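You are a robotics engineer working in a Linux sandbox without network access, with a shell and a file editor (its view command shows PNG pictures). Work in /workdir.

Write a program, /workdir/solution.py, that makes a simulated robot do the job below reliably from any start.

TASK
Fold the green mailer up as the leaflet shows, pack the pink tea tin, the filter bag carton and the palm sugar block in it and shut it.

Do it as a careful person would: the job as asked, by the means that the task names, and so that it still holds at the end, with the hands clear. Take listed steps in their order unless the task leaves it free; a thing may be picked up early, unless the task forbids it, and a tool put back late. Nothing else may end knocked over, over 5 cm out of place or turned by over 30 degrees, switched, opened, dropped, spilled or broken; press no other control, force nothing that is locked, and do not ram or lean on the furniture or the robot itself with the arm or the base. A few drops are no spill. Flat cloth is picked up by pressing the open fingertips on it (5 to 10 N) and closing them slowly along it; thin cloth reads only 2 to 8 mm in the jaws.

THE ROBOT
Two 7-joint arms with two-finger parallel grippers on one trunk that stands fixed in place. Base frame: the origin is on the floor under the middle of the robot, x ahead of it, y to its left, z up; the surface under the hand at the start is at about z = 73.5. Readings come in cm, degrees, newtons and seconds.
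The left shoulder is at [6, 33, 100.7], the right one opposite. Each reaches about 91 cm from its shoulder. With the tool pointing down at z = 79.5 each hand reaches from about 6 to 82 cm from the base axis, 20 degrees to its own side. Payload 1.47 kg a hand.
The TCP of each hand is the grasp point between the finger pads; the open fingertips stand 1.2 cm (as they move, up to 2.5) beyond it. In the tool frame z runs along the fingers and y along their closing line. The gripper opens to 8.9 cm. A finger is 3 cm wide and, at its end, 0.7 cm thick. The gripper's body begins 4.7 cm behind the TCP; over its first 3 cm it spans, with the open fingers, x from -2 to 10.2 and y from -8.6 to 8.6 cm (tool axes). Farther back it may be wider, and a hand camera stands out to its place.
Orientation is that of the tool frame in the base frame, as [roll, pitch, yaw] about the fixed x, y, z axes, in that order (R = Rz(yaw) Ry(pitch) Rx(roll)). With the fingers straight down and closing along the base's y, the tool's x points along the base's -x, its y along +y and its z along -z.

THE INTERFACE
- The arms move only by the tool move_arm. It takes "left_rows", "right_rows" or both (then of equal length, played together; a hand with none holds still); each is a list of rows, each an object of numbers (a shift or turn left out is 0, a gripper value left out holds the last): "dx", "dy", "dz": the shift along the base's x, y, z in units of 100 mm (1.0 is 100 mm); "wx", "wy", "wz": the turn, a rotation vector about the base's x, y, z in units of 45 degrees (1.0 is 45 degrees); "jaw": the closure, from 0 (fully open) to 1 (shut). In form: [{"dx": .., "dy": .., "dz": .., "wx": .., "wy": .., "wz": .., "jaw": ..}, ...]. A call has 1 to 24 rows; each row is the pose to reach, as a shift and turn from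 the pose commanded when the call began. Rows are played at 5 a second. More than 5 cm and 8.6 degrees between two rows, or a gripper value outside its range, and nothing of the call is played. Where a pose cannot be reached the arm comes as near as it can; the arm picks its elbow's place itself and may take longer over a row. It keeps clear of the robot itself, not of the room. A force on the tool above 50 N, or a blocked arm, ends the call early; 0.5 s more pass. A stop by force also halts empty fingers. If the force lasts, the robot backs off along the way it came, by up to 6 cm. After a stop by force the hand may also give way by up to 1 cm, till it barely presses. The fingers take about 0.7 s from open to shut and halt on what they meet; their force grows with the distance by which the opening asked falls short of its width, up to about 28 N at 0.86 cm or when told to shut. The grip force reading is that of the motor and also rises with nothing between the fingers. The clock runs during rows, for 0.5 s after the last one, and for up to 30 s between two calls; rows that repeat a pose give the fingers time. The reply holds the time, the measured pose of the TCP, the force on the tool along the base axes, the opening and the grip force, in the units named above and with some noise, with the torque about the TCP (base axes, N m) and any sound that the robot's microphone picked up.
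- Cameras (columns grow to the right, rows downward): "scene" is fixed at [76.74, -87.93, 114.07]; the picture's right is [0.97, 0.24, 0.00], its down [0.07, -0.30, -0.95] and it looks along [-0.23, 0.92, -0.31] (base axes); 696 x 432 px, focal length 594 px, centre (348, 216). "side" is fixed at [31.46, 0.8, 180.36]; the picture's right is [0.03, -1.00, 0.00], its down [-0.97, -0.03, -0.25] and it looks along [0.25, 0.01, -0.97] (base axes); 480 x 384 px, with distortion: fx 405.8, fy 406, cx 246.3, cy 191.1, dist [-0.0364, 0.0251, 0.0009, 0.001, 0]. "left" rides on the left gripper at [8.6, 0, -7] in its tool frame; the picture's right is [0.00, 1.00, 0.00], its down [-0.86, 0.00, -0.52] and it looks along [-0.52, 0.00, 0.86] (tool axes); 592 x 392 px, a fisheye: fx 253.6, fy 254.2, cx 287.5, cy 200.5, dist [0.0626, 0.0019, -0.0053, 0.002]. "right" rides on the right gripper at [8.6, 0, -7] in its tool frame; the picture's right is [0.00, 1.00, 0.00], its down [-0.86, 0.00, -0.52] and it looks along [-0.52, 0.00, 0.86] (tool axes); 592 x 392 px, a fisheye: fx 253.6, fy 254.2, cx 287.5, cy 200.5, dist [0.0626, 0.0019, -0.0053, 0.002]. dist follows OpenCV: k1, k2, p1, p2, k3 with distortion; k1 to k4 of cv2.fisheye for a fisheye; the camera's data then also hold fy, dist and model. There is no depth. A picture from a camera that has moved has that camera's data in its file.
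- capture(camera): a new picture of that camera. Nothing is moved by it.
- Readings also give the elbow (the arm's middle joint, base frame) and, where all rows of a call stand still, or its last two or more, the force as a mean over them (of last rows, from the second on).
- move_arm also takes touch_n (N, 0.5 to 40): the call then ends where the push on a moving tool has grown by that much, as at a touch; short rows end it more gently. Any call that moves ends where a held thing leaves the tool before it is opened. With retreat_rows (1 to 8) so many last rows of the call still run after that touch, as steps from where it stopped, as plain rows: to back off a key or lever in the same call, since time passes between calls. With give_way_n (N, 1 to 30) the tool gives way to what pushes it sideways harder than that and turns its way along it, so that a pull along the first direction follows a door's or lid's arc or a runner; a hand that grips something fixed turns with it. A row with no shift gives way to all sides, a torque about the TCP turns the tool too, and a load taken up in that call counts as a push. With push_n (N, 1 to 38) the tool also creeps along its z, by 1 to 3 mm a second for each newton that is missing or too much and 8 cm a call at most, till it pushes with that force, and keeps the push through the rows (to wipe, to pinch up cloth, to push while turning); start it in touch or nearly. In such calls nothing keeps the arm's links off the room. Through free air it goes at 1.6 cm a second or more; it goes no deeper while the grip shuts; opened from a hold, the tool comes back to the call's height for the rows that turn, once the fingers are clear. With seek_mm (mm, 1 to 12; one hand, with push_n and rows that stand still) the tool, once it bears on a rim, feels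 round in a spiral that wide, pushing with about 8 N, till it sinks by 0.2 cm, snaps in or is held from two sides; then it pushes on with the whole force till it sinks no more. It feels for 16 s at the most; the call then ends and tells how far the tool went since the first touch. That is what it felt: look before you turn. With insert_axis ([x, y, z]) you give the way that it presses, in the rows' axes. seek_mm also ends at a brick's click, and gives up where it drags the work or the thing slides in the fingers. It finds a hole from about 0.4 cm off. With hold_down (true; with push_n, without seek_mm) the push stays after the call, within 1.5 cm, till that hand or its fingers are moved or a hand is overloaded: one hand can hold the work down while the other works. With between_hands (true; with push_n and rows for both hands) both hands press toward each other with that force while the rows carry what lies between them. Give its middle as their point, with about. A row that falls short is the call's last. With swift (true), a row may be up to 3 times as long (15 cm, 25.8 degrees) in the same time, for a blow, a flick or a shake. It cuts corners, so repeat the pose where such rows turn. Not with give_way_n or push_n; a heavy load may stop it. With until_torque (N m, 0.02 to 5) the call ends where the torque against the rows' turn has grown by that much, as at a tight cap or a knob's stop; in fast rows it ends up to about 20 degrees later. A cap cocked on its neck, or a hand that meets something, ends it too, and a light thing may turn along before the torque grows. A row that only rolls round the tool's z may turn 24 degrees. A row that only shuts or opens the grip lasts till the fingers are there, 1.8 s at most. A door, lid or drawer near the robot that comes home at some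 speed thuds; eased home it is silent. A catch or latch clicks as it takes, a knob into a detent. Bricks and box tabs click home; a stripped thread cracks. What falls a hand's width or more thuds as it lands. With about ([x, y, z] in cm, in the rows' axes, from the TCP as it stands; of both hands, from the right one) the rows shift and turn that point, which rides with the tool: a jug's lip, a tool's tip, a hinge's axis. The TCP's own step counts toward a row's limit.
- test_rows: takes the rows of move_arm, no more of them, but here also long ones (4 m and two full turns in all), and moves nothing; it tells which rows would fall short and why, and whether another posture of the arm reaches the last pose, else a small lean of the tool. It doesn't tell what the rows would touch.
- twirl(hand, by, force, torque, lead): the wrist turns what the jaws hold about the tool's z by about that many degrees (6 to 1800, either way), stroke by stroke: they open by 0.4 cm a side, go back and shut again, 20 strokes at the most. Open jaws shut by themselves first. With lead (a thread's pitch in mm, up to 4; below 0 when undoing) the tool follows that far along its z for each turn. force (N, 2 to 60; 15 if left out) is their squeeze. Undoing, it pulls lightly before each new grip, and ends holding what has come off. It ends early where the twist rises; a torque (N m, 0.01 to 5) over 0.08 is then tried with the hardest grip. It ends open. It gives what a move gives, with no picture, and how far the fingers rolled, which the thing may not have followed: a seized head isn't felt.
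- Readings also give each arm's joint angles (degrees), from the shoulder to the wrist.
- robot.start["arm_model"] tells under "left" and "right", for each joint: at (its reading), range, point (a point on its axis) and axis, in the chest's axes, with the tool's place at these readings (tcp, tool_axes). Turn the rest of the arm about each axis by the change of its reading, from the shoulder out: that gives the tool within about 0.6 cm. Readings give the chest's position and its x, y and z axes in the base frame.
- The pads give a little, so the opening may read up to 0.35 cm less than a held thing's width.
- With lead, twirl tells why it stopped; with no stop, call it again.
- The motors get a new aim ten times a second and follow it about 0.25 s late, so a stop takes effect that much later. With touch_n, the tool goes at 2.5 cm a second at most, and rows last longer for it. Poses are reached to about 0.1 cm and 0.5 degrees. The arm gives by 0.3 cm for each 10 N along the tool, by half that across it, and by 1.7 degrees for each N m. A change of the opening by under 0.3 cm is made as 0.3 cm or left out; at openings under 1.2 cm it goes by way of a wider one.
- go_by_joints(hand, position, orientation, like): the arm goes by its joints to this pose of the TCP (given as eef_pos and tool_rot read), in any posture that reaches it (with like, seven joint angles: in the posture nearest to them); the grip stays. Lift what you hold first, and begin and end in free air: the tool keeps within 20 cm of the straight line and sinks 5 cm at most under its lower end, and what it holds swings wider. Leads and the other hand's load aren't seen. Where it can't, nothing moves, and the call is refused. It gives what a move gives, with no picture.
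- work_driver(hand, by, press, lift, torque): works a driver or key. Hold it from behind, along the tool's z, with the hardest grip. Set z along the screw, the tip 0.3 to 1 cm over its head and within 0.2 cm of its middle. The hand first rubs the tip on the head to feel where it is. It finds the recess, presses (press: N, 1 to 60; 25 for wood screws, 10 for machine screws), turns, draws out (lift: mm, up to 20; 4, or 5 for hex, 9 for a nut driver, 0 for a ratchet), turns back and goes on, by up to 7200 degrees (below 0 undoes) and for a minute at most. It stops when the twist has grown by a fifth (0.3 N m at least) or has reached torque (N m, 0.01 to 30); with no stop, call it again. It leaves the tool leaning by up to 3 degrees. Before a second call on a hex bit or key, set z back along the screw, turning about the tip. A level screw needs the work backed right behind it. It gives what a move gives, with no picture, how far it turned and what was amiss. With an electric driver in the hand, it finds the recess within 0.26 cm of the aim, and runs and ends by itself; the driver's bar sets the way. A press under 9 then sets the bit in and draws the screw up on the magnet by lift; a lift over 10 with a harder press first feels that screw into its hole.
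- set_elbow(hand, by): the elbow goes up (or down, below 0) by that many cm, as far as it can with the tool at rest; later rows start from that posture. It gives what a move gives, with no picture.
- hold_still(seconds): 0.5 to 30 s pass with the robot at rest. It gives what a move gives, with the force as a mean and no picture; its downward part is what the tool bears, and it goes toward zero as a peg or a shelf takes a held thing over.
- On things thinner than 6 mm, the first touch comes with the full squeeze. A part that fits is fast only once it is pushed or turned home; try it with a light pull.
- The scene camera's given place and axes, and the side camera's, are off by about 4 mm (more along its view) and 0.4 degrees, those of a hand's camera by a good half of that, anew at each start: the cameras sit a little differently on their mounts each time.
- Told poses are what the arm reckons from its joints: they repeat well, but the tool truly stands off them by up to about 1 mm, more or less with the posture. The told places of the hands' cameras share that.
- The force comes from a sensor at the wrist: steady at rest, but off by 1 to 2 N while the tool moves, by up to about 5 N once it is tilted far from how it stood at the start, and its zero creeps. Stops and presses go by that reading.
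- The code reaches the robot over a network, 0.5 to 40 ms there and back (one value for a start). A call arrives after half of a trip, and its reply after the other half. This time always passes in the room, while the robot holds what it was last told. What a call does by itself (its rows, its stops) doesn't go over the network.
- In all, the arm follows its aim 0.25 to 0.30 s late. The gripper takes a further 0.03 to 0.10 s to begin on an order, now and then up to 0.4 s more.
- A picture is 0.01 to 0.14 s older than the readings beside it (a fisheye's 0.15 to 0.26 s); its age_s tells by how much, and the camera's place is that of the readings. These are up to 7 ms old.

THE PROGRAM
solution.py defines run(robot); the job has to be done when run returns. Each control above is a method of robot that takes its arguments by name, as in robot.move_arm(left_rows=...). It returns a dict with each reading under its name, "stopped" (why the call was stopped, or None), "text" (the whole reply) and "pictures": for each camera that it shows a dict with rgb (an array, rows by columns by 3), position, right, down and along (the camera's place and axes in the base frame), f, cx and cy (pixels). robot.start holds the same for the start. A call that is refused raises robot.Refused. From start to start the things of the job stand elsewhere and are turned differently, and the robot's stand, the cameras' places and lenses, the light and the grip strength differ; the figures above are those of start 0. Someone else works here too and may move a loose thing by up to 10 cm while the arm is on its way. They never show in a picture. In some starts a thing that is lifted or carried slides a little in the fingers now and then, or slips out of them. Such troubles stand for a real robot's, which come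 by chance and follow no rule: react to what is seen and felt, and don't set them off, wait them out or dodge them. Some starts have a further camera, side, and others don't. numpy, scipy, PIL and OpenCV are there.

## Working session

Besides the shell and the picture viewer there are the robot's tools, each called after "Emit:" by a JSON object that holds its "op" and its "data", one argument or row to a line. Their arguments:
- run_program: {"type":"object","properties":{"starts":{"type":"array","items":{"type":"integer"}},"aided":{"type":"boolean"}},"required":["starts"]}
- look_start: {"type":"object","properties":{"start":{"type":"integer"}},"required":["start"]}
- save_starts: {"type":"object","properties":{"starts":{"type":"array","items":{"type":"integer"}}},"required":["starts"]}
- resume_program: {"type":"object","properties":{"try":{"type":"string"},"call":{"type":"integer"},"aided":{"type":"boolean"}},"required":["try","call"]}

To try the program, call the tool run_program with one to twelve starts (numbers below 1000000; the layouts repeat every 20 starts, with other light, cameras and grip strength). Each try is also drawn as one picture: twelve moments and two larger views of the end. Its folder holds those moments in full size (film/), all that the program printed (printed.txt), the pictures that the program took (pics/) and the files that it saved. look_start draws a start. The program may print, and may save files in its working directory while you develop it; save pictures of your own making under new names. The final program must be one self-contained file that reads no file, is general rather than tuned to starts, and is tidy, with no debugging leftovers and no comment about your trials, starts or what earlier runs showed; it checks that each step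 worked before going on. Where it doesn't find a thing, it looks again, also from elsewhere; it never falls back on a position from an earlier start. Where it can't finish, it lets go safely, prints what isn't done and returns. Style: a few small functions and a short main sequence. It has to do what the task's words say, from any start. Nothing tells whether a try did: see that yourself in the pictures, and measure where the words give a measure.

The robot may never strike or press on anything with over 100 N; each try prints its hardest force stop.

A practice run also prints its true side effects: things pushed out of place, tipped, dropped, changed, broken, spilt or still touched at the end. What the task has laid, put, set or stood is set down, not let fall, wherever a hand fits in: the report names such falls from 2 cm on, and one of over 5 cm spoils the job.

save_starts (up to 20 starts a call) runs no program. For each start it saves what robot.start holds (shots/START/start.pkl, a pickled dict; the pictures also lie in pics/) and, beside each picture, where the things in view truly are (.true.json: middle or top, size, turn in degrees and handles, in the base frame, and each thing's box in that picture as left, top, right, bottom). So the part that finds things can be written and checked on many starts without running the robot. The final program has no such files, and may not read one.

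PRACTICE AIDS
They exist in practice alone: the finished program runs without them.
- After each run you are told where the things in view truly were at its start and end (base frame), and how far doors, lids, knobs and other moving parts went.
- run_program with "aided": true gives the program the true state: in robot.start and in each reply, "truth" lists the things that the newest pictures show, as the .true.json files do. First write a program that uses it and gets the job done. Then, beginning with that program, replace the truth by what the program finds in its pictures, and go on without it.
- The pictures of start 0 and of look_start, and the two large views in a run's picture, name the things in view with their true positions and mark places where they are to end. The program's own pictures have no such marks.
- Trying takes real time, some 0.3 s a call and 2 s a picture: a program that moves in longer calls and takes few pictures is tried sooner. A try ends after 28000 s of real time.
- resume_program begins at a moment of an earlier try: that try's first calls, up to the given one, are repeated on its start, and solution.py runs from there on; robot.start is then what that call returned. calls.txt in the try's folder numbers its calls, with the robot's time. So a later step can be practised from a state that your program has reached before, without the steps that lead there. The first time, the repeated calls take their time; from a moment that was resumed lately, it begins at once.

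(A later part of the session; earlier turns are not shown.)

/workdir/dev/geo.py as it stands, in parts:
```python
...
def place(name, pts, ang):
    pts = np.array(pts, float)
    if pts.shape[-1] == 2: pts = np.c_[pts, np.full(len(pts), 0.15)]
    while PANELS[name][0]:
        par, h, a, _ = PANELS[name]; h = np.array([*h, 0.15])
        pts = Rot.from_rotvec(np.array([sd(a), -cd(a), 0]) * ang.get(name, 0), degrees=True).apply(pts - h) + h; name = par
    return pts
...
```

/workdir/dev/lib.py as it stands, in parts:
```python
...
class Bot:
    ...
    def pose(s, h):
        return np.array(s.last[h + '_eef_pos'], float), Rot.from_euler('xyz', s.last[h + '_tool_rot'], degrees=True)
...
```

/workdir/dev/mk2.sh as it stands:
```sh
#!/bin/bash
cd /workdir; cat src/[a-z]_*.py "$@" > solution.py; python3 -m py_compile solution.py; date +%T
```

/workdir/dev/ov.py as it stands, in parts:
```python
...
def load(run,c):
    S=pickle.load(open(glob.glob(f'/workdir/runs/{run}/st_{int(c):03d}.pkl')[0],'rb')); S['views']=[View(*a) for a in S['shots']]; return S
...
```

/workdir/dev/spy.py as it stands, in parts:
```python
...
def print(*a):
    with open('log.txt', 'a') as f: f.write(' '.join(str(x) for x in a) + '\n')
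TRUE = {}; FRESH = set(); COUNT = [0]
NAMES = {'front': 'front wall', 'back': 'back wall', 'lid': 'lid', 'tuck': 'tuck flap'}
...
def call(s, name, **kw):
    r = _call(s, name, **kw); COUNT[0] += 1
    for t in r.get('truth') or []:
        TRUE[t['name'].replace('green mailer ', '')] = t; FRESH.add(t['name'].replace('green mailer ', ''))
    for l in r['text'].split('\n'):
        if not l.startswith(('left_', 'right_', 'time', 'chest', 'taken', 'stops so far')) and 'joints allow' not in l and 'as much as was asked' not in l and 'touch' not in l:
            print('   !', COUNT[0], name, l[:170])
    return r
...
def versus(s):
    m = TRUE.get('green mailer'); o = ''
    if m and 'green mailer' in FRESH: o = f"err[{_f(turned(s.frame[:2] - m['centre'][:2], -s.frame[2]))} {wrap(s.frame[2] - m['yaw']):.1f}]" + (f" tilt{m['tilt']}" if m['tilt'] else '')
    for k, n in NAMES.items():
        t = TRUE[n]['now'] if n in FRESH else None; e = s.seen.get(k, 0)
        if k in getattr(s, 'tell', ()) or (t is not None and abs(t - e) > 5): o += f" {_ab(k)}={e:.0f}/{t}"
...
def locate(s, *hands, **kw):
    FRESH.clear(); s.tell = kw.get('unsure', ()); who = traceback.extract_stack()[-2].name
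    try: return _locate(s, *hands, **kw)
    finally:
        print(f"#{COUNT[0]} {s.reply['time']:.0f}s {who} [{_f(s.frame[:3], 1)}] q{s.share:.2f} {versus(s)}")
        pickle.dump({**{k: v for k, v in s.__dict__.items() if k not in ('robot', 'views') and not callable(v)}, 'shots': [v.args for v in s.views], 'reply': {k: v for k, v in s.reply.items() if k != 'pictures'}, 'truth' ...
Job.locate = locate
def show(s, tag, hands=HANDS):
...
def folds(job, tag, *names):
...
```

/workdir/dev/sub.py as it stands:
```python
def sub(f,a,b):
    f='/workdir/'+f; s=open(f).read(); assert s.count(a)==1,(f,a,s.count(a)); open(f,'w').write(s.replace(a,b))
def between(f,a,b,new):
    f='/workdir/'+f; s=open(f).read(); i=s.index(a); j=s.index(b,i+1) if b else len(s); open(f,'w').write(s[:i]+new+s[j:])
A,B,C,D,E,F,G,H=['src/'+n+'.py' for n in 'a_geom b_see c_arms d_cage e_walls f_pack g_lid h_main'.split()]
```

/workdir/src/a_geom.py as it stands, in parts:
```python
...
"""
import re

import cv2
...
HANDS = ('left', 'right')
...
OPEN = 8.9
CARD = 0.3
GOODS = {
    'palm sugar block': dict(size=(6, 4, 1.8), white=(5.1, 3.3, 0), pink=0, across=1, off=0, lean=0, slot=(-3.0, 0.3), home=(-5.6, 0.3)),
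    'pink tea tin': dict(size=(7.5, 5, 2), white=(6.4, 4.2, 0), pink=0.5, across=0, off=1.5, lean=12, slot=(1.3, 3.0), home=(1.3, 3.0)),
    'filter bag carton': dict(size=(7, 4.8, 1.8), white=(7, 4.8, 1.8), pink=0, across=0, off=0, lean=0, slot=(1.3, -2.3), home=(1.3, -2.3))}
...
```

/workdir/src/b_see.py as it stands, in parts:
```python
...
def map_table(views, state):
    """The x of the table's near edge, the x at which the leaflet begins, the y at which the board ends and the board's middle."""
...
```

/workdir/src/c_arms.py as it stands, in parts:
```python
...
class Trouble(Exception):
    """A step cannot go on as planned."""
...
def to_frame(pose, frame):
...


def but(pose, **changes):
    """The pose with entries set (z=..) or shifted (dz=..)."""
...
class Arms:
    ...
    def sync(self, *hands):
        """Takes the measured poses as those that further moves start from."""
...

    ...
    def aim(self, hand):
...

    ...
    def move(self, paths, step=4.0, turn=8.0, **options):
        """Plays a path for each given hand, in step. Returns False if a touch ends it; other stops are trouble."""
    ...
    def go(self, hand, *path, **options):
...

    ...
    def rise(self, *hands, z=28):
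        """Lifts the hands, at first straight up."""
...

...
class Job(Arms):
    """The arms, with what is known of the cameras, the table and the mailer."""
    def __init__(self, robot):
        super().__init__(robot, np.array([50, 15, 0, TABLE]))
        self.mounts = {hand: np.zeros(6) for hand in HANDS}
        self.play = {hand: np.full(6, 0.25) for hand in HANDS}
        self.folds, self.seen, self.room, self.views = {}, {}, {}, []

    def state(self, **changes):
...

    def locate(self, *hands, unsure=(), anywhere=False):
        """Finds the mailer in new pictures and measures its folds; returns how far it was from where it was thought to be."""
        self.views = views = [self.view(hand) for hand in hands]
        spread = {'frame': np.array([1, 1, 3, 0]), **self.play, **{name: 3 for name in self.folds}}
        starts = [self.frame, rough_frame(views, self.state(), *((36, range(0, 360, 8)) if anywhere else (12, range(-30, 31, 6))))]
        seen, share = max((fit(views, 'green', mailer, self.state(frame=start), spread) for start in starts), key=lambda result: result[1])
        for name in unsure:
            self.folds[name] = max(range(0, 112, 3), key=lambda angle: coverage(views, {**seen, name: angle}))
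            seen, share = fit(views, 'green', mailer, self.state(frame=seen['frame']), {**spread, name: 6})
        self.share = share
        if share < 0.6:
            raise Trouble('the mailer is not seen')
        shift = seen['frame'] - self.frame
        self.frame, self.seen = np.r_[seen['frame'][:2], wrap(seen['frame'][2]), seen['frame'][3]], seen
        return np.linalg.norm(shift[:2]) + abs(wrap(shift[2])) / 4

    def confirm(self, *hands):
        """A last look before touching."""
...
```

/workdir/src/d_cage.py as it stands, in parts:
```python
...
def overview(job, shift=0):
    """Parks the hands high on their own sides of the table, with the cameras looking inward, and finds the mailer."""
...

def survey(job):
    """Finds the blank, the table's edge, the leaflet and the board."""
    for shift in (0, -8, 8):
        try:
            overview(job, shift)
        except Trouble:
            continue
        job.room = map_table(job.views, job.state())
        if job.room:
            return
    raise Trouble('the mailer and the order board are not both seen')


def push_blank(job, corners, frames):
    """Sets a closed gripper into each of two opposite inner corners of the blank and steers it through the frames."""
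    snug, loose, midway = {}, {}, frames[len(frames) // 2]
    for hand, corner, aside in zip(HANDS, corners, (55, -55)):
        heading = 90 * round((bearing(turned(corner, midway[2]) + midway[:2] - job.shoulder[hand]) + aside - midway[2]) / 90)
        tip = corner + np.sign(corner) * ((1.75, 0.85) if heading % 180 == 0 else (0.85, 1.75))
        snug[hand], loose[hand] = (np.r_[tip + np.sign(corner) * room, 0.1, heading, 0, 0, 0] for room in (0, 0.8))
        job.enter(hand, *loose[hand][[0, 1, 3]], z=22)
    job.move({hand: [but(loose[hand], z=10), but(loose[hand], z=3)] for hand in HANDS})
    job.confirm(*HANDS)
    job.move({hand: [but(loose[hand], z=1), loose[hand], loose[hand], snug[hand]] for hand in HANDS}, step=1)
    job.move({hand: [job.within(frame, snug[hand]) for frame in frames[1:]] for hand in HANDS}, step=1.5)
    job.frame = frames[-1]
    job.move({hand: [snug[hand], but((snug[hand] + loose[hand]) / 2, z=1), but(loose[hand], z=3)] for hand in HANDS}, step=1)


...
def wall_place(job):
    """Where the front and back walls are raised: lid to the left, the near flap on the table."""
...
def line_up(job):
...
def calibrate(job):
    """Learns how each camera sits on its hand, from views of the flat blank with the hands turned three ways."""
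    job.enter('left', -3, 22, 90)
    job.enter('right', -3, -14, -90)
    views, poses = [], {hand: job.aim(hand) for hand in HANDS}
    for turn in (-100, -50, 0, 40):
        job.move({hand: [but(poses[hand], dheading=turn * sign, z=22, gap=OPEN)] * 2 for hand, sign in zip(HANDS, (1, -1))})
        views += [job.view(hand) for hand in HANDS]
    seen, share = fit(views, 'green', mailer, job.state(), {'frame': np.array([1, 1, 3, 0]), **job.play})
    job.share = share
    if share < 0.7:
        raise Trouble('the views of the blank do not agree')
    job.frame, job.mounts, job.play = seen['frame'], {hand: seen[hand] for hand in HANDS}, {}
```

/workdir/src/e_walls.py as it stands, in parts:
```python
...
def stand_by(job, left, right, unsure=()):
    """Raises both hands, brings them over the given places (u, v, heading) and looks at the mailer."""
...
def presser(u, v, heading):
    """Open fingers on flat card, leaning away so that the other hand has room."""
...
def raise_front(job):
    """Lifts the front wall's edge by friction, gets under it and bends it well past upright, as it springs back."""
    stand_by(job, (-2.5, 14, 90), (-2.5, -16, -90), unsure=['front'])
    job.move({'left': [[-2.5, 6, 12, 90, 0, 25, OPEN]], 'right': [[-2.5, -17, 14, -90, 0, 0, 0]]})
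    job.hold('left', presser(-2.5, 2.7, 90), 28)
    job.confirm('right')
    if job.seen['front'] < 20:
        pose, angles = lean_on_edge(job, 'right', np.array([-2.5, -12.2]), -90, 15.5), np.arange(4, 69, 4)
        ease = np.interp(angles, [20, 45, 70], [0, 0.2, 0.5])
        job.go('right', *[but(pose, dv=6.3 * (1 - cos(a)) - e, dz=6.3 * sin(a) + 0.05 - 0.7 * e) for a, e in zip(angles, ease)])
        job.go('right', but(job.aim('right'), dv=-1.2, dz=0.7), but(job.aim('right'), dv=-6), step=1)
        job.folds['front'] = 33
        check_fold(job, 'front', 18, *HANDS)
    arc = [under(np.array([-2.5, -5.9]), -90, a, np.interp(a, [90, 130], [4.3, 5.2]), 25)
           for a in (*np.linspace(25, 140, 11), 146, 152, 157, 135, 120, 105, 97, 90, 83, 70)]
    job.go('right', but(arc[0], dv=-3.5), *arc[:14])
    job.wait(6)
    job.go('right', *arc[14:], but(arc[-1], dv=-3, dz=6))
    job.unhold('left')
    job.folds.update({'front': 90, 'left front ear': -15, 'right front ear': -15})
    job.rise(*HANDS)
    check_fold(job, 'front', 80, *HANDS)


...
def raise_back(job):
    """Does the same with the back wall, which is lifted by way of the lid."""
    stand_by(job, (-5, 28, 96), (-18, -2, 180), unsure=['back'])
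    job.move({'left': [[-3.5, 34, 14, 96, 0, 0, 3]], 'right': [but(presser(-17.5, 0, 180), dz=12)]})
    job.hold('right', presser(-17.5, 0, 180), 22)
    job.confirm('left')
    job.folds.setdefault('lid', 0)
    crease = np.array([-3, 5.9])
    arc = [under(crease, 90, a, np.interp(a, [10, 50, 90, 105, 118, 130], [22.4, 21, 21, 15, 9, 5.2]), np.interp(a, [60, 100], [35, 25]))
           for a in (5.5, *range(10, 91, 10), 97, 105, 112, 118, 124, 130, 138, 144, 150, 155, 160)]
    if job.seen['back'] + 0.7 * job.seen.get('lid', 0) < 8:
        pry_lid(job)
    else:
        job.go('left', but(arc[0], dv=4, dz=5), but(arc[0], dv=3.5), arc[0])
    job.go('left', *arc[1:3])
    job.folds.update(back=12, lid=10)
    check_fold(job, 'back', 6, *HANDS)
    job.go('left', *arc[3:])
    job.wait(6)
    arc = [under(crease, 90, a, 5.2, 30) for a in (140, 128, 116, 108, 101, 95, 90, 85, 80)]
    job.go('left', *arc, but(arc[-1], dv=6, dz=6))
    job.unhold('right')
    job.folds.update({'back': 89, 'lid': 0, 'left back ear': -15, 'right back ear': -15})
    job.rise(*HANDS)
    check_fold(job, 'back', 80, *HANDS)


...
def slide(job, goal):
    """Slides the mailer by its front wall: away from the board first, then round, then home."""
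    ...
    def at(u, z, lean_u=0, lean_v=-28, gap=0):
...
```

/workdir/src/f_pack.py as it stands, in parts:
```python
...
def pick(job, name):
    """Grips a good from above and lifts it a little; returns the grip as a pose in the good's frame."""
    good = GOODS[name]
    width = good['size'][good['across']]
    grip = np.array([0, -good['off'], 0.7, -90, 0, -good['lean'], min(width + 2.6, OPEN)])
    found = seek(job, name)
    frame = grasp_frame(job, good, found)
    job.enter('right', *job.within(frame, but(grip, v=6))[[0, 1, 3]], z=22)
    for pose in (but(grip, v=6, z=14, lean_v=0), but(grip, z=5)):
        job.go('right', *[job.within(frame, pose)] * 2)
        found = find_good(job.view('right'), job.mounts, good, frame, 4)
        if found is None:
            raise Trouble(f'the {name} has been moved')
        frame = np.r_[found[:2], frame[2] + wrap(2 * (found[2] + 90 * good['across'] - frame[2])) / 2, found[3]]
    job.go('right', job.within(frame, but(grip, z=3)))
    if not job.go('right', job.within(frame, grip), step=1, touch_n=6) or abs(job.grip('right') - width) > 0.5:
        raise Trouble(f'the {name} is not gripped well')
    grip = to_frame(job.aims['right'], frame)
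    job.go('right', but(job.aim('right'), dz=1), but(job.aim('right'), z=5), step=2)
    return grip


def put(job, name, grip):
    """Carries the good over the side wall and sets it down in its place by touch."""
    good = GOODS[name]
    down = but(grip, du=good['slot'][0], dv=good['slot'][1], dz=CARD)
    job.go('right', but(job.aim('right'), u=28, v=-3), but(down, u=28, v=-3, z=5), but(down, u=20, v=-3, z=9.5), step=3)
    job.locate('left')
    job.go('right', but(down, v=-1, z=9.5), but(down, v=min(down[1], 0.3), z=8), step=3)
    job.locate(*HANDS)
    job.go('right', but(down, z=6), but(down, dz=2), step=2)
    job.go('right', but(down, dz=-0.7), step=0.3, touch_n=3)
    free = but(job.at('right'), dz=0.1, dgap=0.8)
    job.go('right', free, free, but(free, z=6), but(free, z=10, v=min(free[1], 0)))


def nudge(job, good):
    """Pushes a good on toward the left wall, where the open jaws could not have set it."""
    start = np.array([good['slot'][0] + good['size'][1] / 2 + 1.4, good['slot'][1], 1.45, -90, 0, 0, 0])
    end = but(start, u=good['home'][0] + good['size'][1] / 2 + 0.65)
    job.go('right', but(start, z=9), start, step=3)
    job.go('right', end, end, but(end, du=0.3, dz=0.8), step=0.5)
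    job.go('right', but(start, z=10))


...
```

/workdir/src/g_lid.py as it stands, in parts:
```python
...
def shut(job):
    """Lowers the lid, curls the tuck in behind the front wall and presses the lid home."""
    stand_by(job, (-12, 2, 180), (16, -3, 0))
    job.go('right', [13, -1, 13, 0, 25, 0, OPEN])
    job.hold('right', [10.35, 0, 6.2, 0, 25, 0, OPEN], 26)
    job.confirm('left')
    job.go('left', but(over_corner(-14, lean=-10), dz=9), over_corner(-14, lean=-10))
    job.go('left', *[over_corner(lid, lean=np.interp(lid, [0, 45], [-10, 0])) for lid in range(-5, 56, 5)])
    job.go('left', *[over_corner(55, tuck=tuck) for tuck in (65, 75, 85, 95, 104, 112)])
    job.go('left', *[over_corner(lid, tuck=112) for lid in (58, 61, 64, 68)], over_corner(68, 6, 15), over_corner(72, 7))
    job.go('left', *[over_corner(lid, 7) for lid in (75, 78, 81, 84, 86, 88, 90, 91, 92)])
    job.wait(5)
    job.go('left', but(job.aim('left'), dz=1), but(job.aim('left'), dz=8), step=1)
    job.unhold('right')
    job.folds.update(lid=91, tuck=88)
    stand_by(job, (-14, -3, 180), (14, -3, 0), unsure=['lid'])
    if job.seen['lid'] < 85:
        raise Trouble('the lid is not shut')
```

View /workdir/runs/063_start3/film.png

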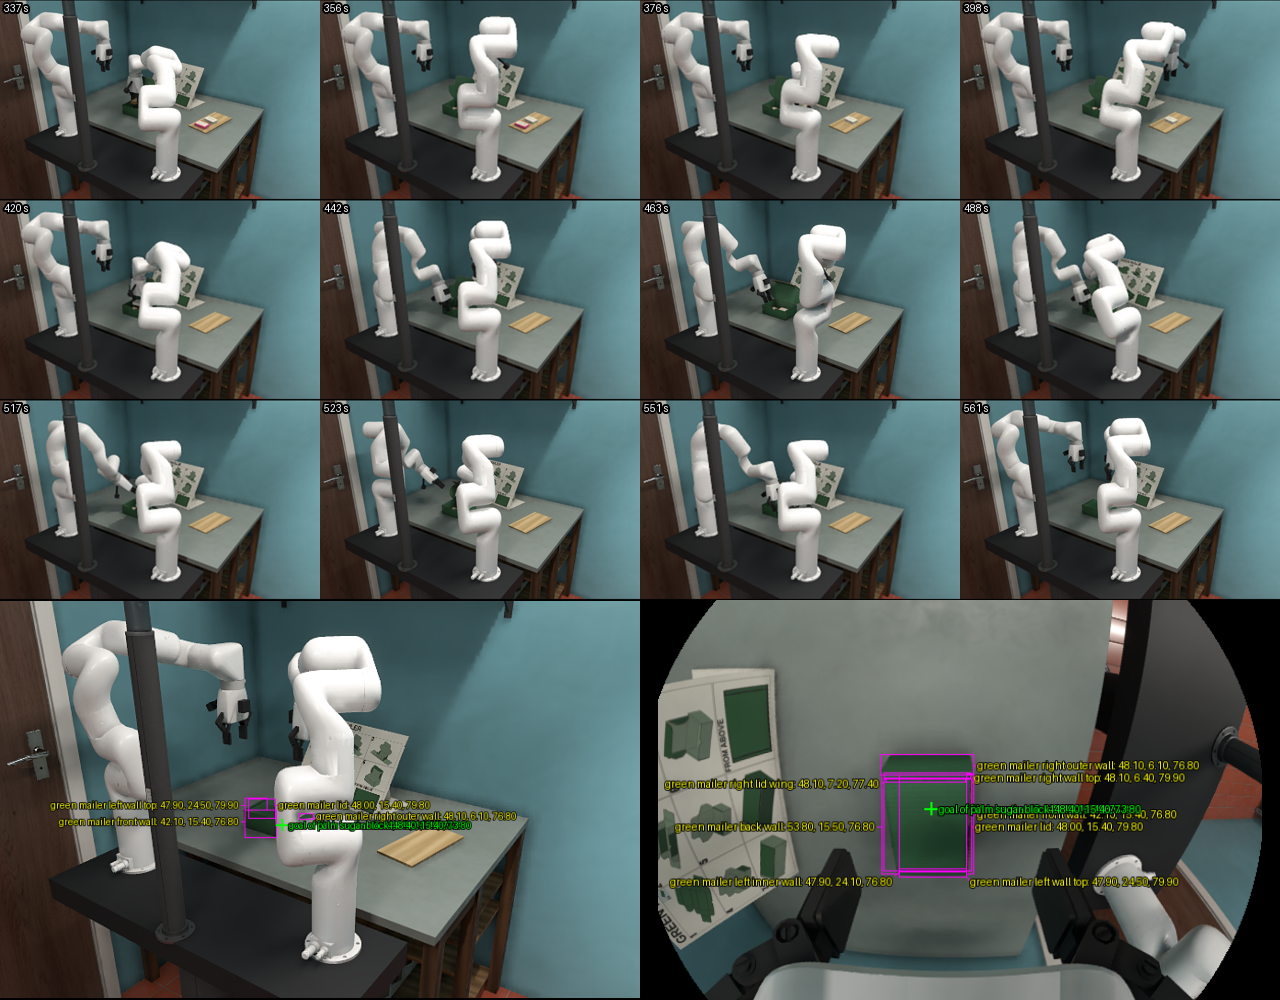

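```bash
cd /workdir
cat > src/h_main.py <<'E'
# ---------------------------------------------------------------- the job

def back_off(job):
    """Returns a held good to where it was taken from, lets go of the mailer and lifts both hands clear."""
    job.sync(*HANDS)
    if job.taken_from is not None:
        put_back(job)
    job.move({hand: [but(job.at(hand), gap=max(job.gap[hand], 3.5))] * 2 for hand in HANDS})
    job.rise(*HANDS)


def attempt(job, step, *details):
    """Does a step; after trouble it backs off, looks for the mailer anew and tries again."""
    for count in range(5):
        try:
            if count:
                overview(job, (0, -8, 8)[(count - 1) % 3])
            step(job, *details)
            return True
        except Trouble as trouble:
            print(f'{step.__name__}: {trouble}')
        with contextlib.suppress(Trouble):
            back_off(job)
    return False


def run(robot):
    job = Job(robot)
    steps = [('find the mailer', survey), ('line the blank up', calibrate), ('raise the front wall', raise_front), ('raise the back wall', raise_back),
             *[(f'close the {hand} side', close_side, hand) for hand in HANDS], *[(f'pack the {name}', pack, name) for name in GOODS],
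             ('crease the tuck', crease_tuck), *[(f'fold the {hand} wing', fold_wing, hand) for hand in HANDS[::-1]], ('shut the lid', shut)]
    for done, (_, *step) in enumerate(steps):
        if not attempt(job, *step):
            print('Not done:', ', '.join(step[0] for step in steps[done:]))
            return
    print('The mailer is folded, packed and shut.')
E
cat > /tmp/e.py <<'E'
exec(open('/workdir/dev/sub.py').read())
sub(A,"import re\n","import contextlib\nimport re\n")
sub(C,"self.folds, self.seen, self.room, self.views = {}, {}, {}, []","self.folds, self.seen, self.room, self.views, self.taken_from = {}, {}, {}, [], None")
sub(C,"key=lambda angle: coverage","key=lambda angle: coverage")
sub(C,"range(0, 112, 3)","range(0, 94, 3)")
between(D,"def survey","\n\n\ndef push_blank",'''def survey(job):
    """Finds the blank, the table's edge, the leaflet and the board."""
    if not job.views:
        overview(job)
    job.room = map_table(job.views, job.state())
    if not job.room:
        raise Trouble('the order board is not seen')''')
sub(D,"""three ways.\"\"\"
""","""three ways.\"\"\"
    line_up(job)
""")
sub(E,"""    stand_by(job, (-2.5, 14, 90), (-2.5, -16, -90), unsure=['front'])
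""","""    if job.folds.get('front', 0) < 20:
        line_up(job)
    stand_by(job, (-2.5, 14, 90), (-2.5, -16, -90), unsure=['front'])
""")
sub(E,"""    stand_by(job, (-5, 28, 96), (-18, -2, 180), unsure=['back'])
    job.move({'left': [[-3.5, 34, 14, 96, 0, 0, 3]], 'right': [but(presser(-17.5, 0, 180), dz=12)]})
""","""    slide(job, wall_place(job))
    stand_by(job, (-5, 28, 96), (-18, -2, 180), unsure=['back'])
    job.move({'left': [[-3.5, 34, 14, 96, 0, 0, 3]], 'right': [but(presser(-17.5, 0, 180), dz=9)]})
    job.confirm(*HANDS)
""")
sub(G,"""    job.go('right', [13, -1, 13, 0, 25, 0, OPEN])
""","""    job.go('right', [13, -1, 13, 0, 25, 0, OPEN])
    job.confirm(*HANDS)
""")
sub(F,"""    grip = to_frame(job.aims['right'], frame)
""","""    job.taken_from, grip = job.aims['right'], to_frame(job.aims['right'], frame)
""")
between(F,"def put(","\n\n\ndef nudge",'''def check_grip(job, name):
    good = GOODS[name]
    if abs(job.reply['right_opening'] - good['size'][good['across']]) > 0.6:
        raise Trouble(f'the {name} has slipped from the fingers')


def set_down(job, pose):
    """Lowers the held good by touch and lets go of it, unless it comes to rest too high."""
    if job.go('right', but(pose, dz=2), step=0.5, touch_n=6):
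        job.go('right', but(pose, dz=-1.2), step=0.3, touch_n=3)
    if job.at('right')[2] > pose[2] + 1.2:
        raise Trouble('something is in the way')
    free = but(job.at('right'), dz=0.1, dgap=0.8)
    job.go('right', free, free)
    job.taken_from = None
    job.go('right', but(free, dz=5))


def put_back(job):
    pose, job.taken_from = to_frame(job.taken_from, job.frame), None
    if job.reply['right_opening'] > 3:
        job.go('right', but(job.aim('right'), z=max(job.aim('right')[2], 9.5)), but(pose, z=9.5))
        set_down(job, pose)


def put(job, name, grip):
    """Carries the good over the side wall and sets it down in its place."""
    good = GOODS[name]
    down = but(grip, du=good['slot'][0], dv=good['slot'][1], dz=CARD)
    for path in ([but(job.aim('right'), u=28, v=-3), but(down, u=28, v=-3, z=5), but(down, u=20, v=-3, z=9.5)],
                 [but(down, v=-1, z=9.5), but(down, v=min(down[1], 0.3), z=8)]):
        job.go('right', *path, step=3)
        check_grip(job, name)
        job.locate(*HANDS)
    job.go('right', but(down, z=6.5), step=1)
    set_down(job, down)
    job.go('right', but(job.aim('right'), z=10, v=min(down[1], 0)))''')
E
python3 /tmp/e.py
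cat > dev/f2.py <<'E'
_attempt = attempt
def attempt(job, step, *d):
    job.share = getattr(job, 'share', 0)
    try: r = _attempt(job, step, *d)
    except Exception: print('CRASH', traceback.format_exc()[-900:]); return False
    if step is survey: print('room', {k: np.round(v, 1).tolist() for k, v in job.room.items()})
    if step is calibrate: print('cal', round(job.share, 2), versus(job))
    if step is fold_wing and d[0] == 'left': folds(job, 'wings', 'tuck', 'lid', 'left wing', 'right wing')
    if step is shut or not r: folds(job, 'END', *NAMES)
    job.views = job.views if COUNT[0] else []
    save(job); print(f"step {step.__name__} {' '.join(d)} {r} #{COUNT[0]}")
    return r
_back_off = back_off
def back_off(job):
    for c in ('scene', 'left', 'right'): job.call('capture', camera=c)
    show(job, 'stop'); _back_off(job)
E
python3 - <<'E'
exec(open('/workdir/dev/sub.py').read())
between('dev/spy.py',"        pickle.dump({**{k","Job.locate = locate","""        save(s)
def save(s):
    pickle.dump({**{k: v for k, v in s.__dict__.items() if k not in ('robot', 'views') and not callable(v)}, 'shots': [v.args for v in s.views], 'reply': {k: v for k, v in s.reply.items() if k != 'pictures'}, 'truth': TRUE}, open(f'st_{COUNT[0]:03d}.pkl', 'wb'))
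""")
sub('dev/spy.py',"and 'touch' not in l:","and 'touch' not in l and ('left the tool' not in l or s.taken_from is not None):")
E
dev/mk2.sh dev/spy.py dev/f2.py; python3 - <<'E'
import json
L=json.load(open('/workdir/dev/layouts.json'))
for k,v in L.items(): print(k,str(v)[:150])
E
df -h /workdir | tail -1; du -sh runs
```

```text
18:19:52
0 {'near': 32.0, 'far': 79.5, 'board': -17.27412127776545, 'frame': [50.1, 0.3, 23.0, 73.5], 'bd': [[78.72053175784444, -30.242453931143164], [51.786302
1 {'near': 27.5, 'far': 74.5, 'board': -9.596014335651876, 'frame': [43.9, 12.2, -126.0, 73.5], 'bd': [[61.981898939665555, -35.203985664348124], [39.33
2 {'near': 32.0, 'far': 83.0, 'board': -9.139828217402867, 'frame': [48.7, 16.5, -83.0, 73.5], 'bd': [[66.08430717090975, -32.66017178259713], [41.81686
3 {'near': 26.5, 'far': 71.5, 'board': -19.435232769190513, 'frame': [40.2, 10.9, -47.0, 73.5], 'bd': [[50.946433380409054, -19.435232769190513], [77.35
4 {'near': 28.0, 'far': 76.5, 'board': -4.502372614815526, 'frame': [42.5, 24.2, -121.0, 73.5], 'bd': [[30.078317565234116, -5.915443433375012], [57.041
5 {'near': 32.0, 'far': 87.5, 'board': -11.683822272164203, 'frame': [47.3, 8.8, -111.0, 73.5], 'bd': [[76.47024465474621, -14.60818597863445], [70.3965
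6 {'near': 42.0, 'far': 97.5, 'board': 0.379165124598849, 'frame': [64.3, 13.6, 10.0, 73.5], 'bd': [[74.44134295108992, -10.879165124598854], [51.058657
7 {'near': 27.5, 'far': 82.5, 'board': -9.5244734259929, 'frame': [44.1, 19.6, -127.0, 73.5], 'bd': [[37.994519401288564, -12.346741934219544], [64.8466
8 {'near': 32.0, 'far': 83.5, 'board': -17.74813193531027, 'frame': [57.3, 7.3, 7.0, 73.5], 'bd': [[70.68211609637879, -33.05186806468973], [43.78485924
9 {'near': 42.0, 'far': 94.0, 'board': -6.47831756523412, 'frame': [58.9, 20.8, -62.0, 73.5], 'bd': [[72.99762738518447, -7.158684996392388], [71.584556
10 {'near': 24.5, 'far': 74.0, 'board': 2.9327274297566746, 'frame': [44.9, 34.2, -133.0, 73.5], 'bd': [[69.40624009109337, -1.7260559143322283], [59.730
11 {'near': 42.0, 'far': 97.5, 'board': -4.288615473546374, 'frame': [60.5, 26.4, -99.0, 73.5], 'bd': [[50.36538249458013, -31.28450324276894], [50.83659
12 {'near': 22.5, 'far': 80.0, 'board': -7.97831756523412, 'frame': [49.6, 13.2, 67.0, 73.5], 'bd': [[66.89762738518448, -8.658684996392388], [65.4845565
13 {'near': 27.5, 'far': 82.0, 'board': -13.475398534150537, 'frame': [46.3, 15.0, -79.0, 73.5], 'bd': [[72.01950604639387, -24.618573443278], [48.875988
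14 {'near': 37.0, 'far': 92.5, 'board': -19.73523276919051, 'frame': [56.7, 8.7, -4.0, 73.5], 'bd': [[49.84643338040906, -19.73523276919051], [76.2564186
15 {'near': 30.5, 'far': 79.0, 'board': -2.784366372139946, 'frame': [40.8, 27.4, -155.0, 73.5], 'bd': [[64.16978173515014, -29.415633627860057], [42.606
16 {'near': 32.5, 'far': 87.5, 'board': -5.74938337920414, 'frame': [50.2, 12.3, 1.0, 73.5], 'bd': [[51.79189106417472, -34.45061662079586], [47.56816050
17 {'near': 32.5, 'far': 83.5, 'board': -16.327425020237026, 'frame': [57.2, 8.1, -132.0, 73.5], 'bd': [[50.14232513826396, -16.327425020237026], [76.222
18 {'near': 32.0, 'far': 87.0, 'board': -4.8937356877349565, 'frame': [56.0, 22.9, -58.0, 73.5], 'bd': [[66.66077692136834, -13.759714368547439], [48.246
19 {'near': 27.5, 'far': 84.5, 'board': 3.9105302861987674, 'frame': [41.4, 22.1, -40.0, 73.5], 'bd': [[54.53700107248333, -21.909698124803192], [62.4310
/dev/vda        252G  2.2G   79G   3% /
720M	runs
```

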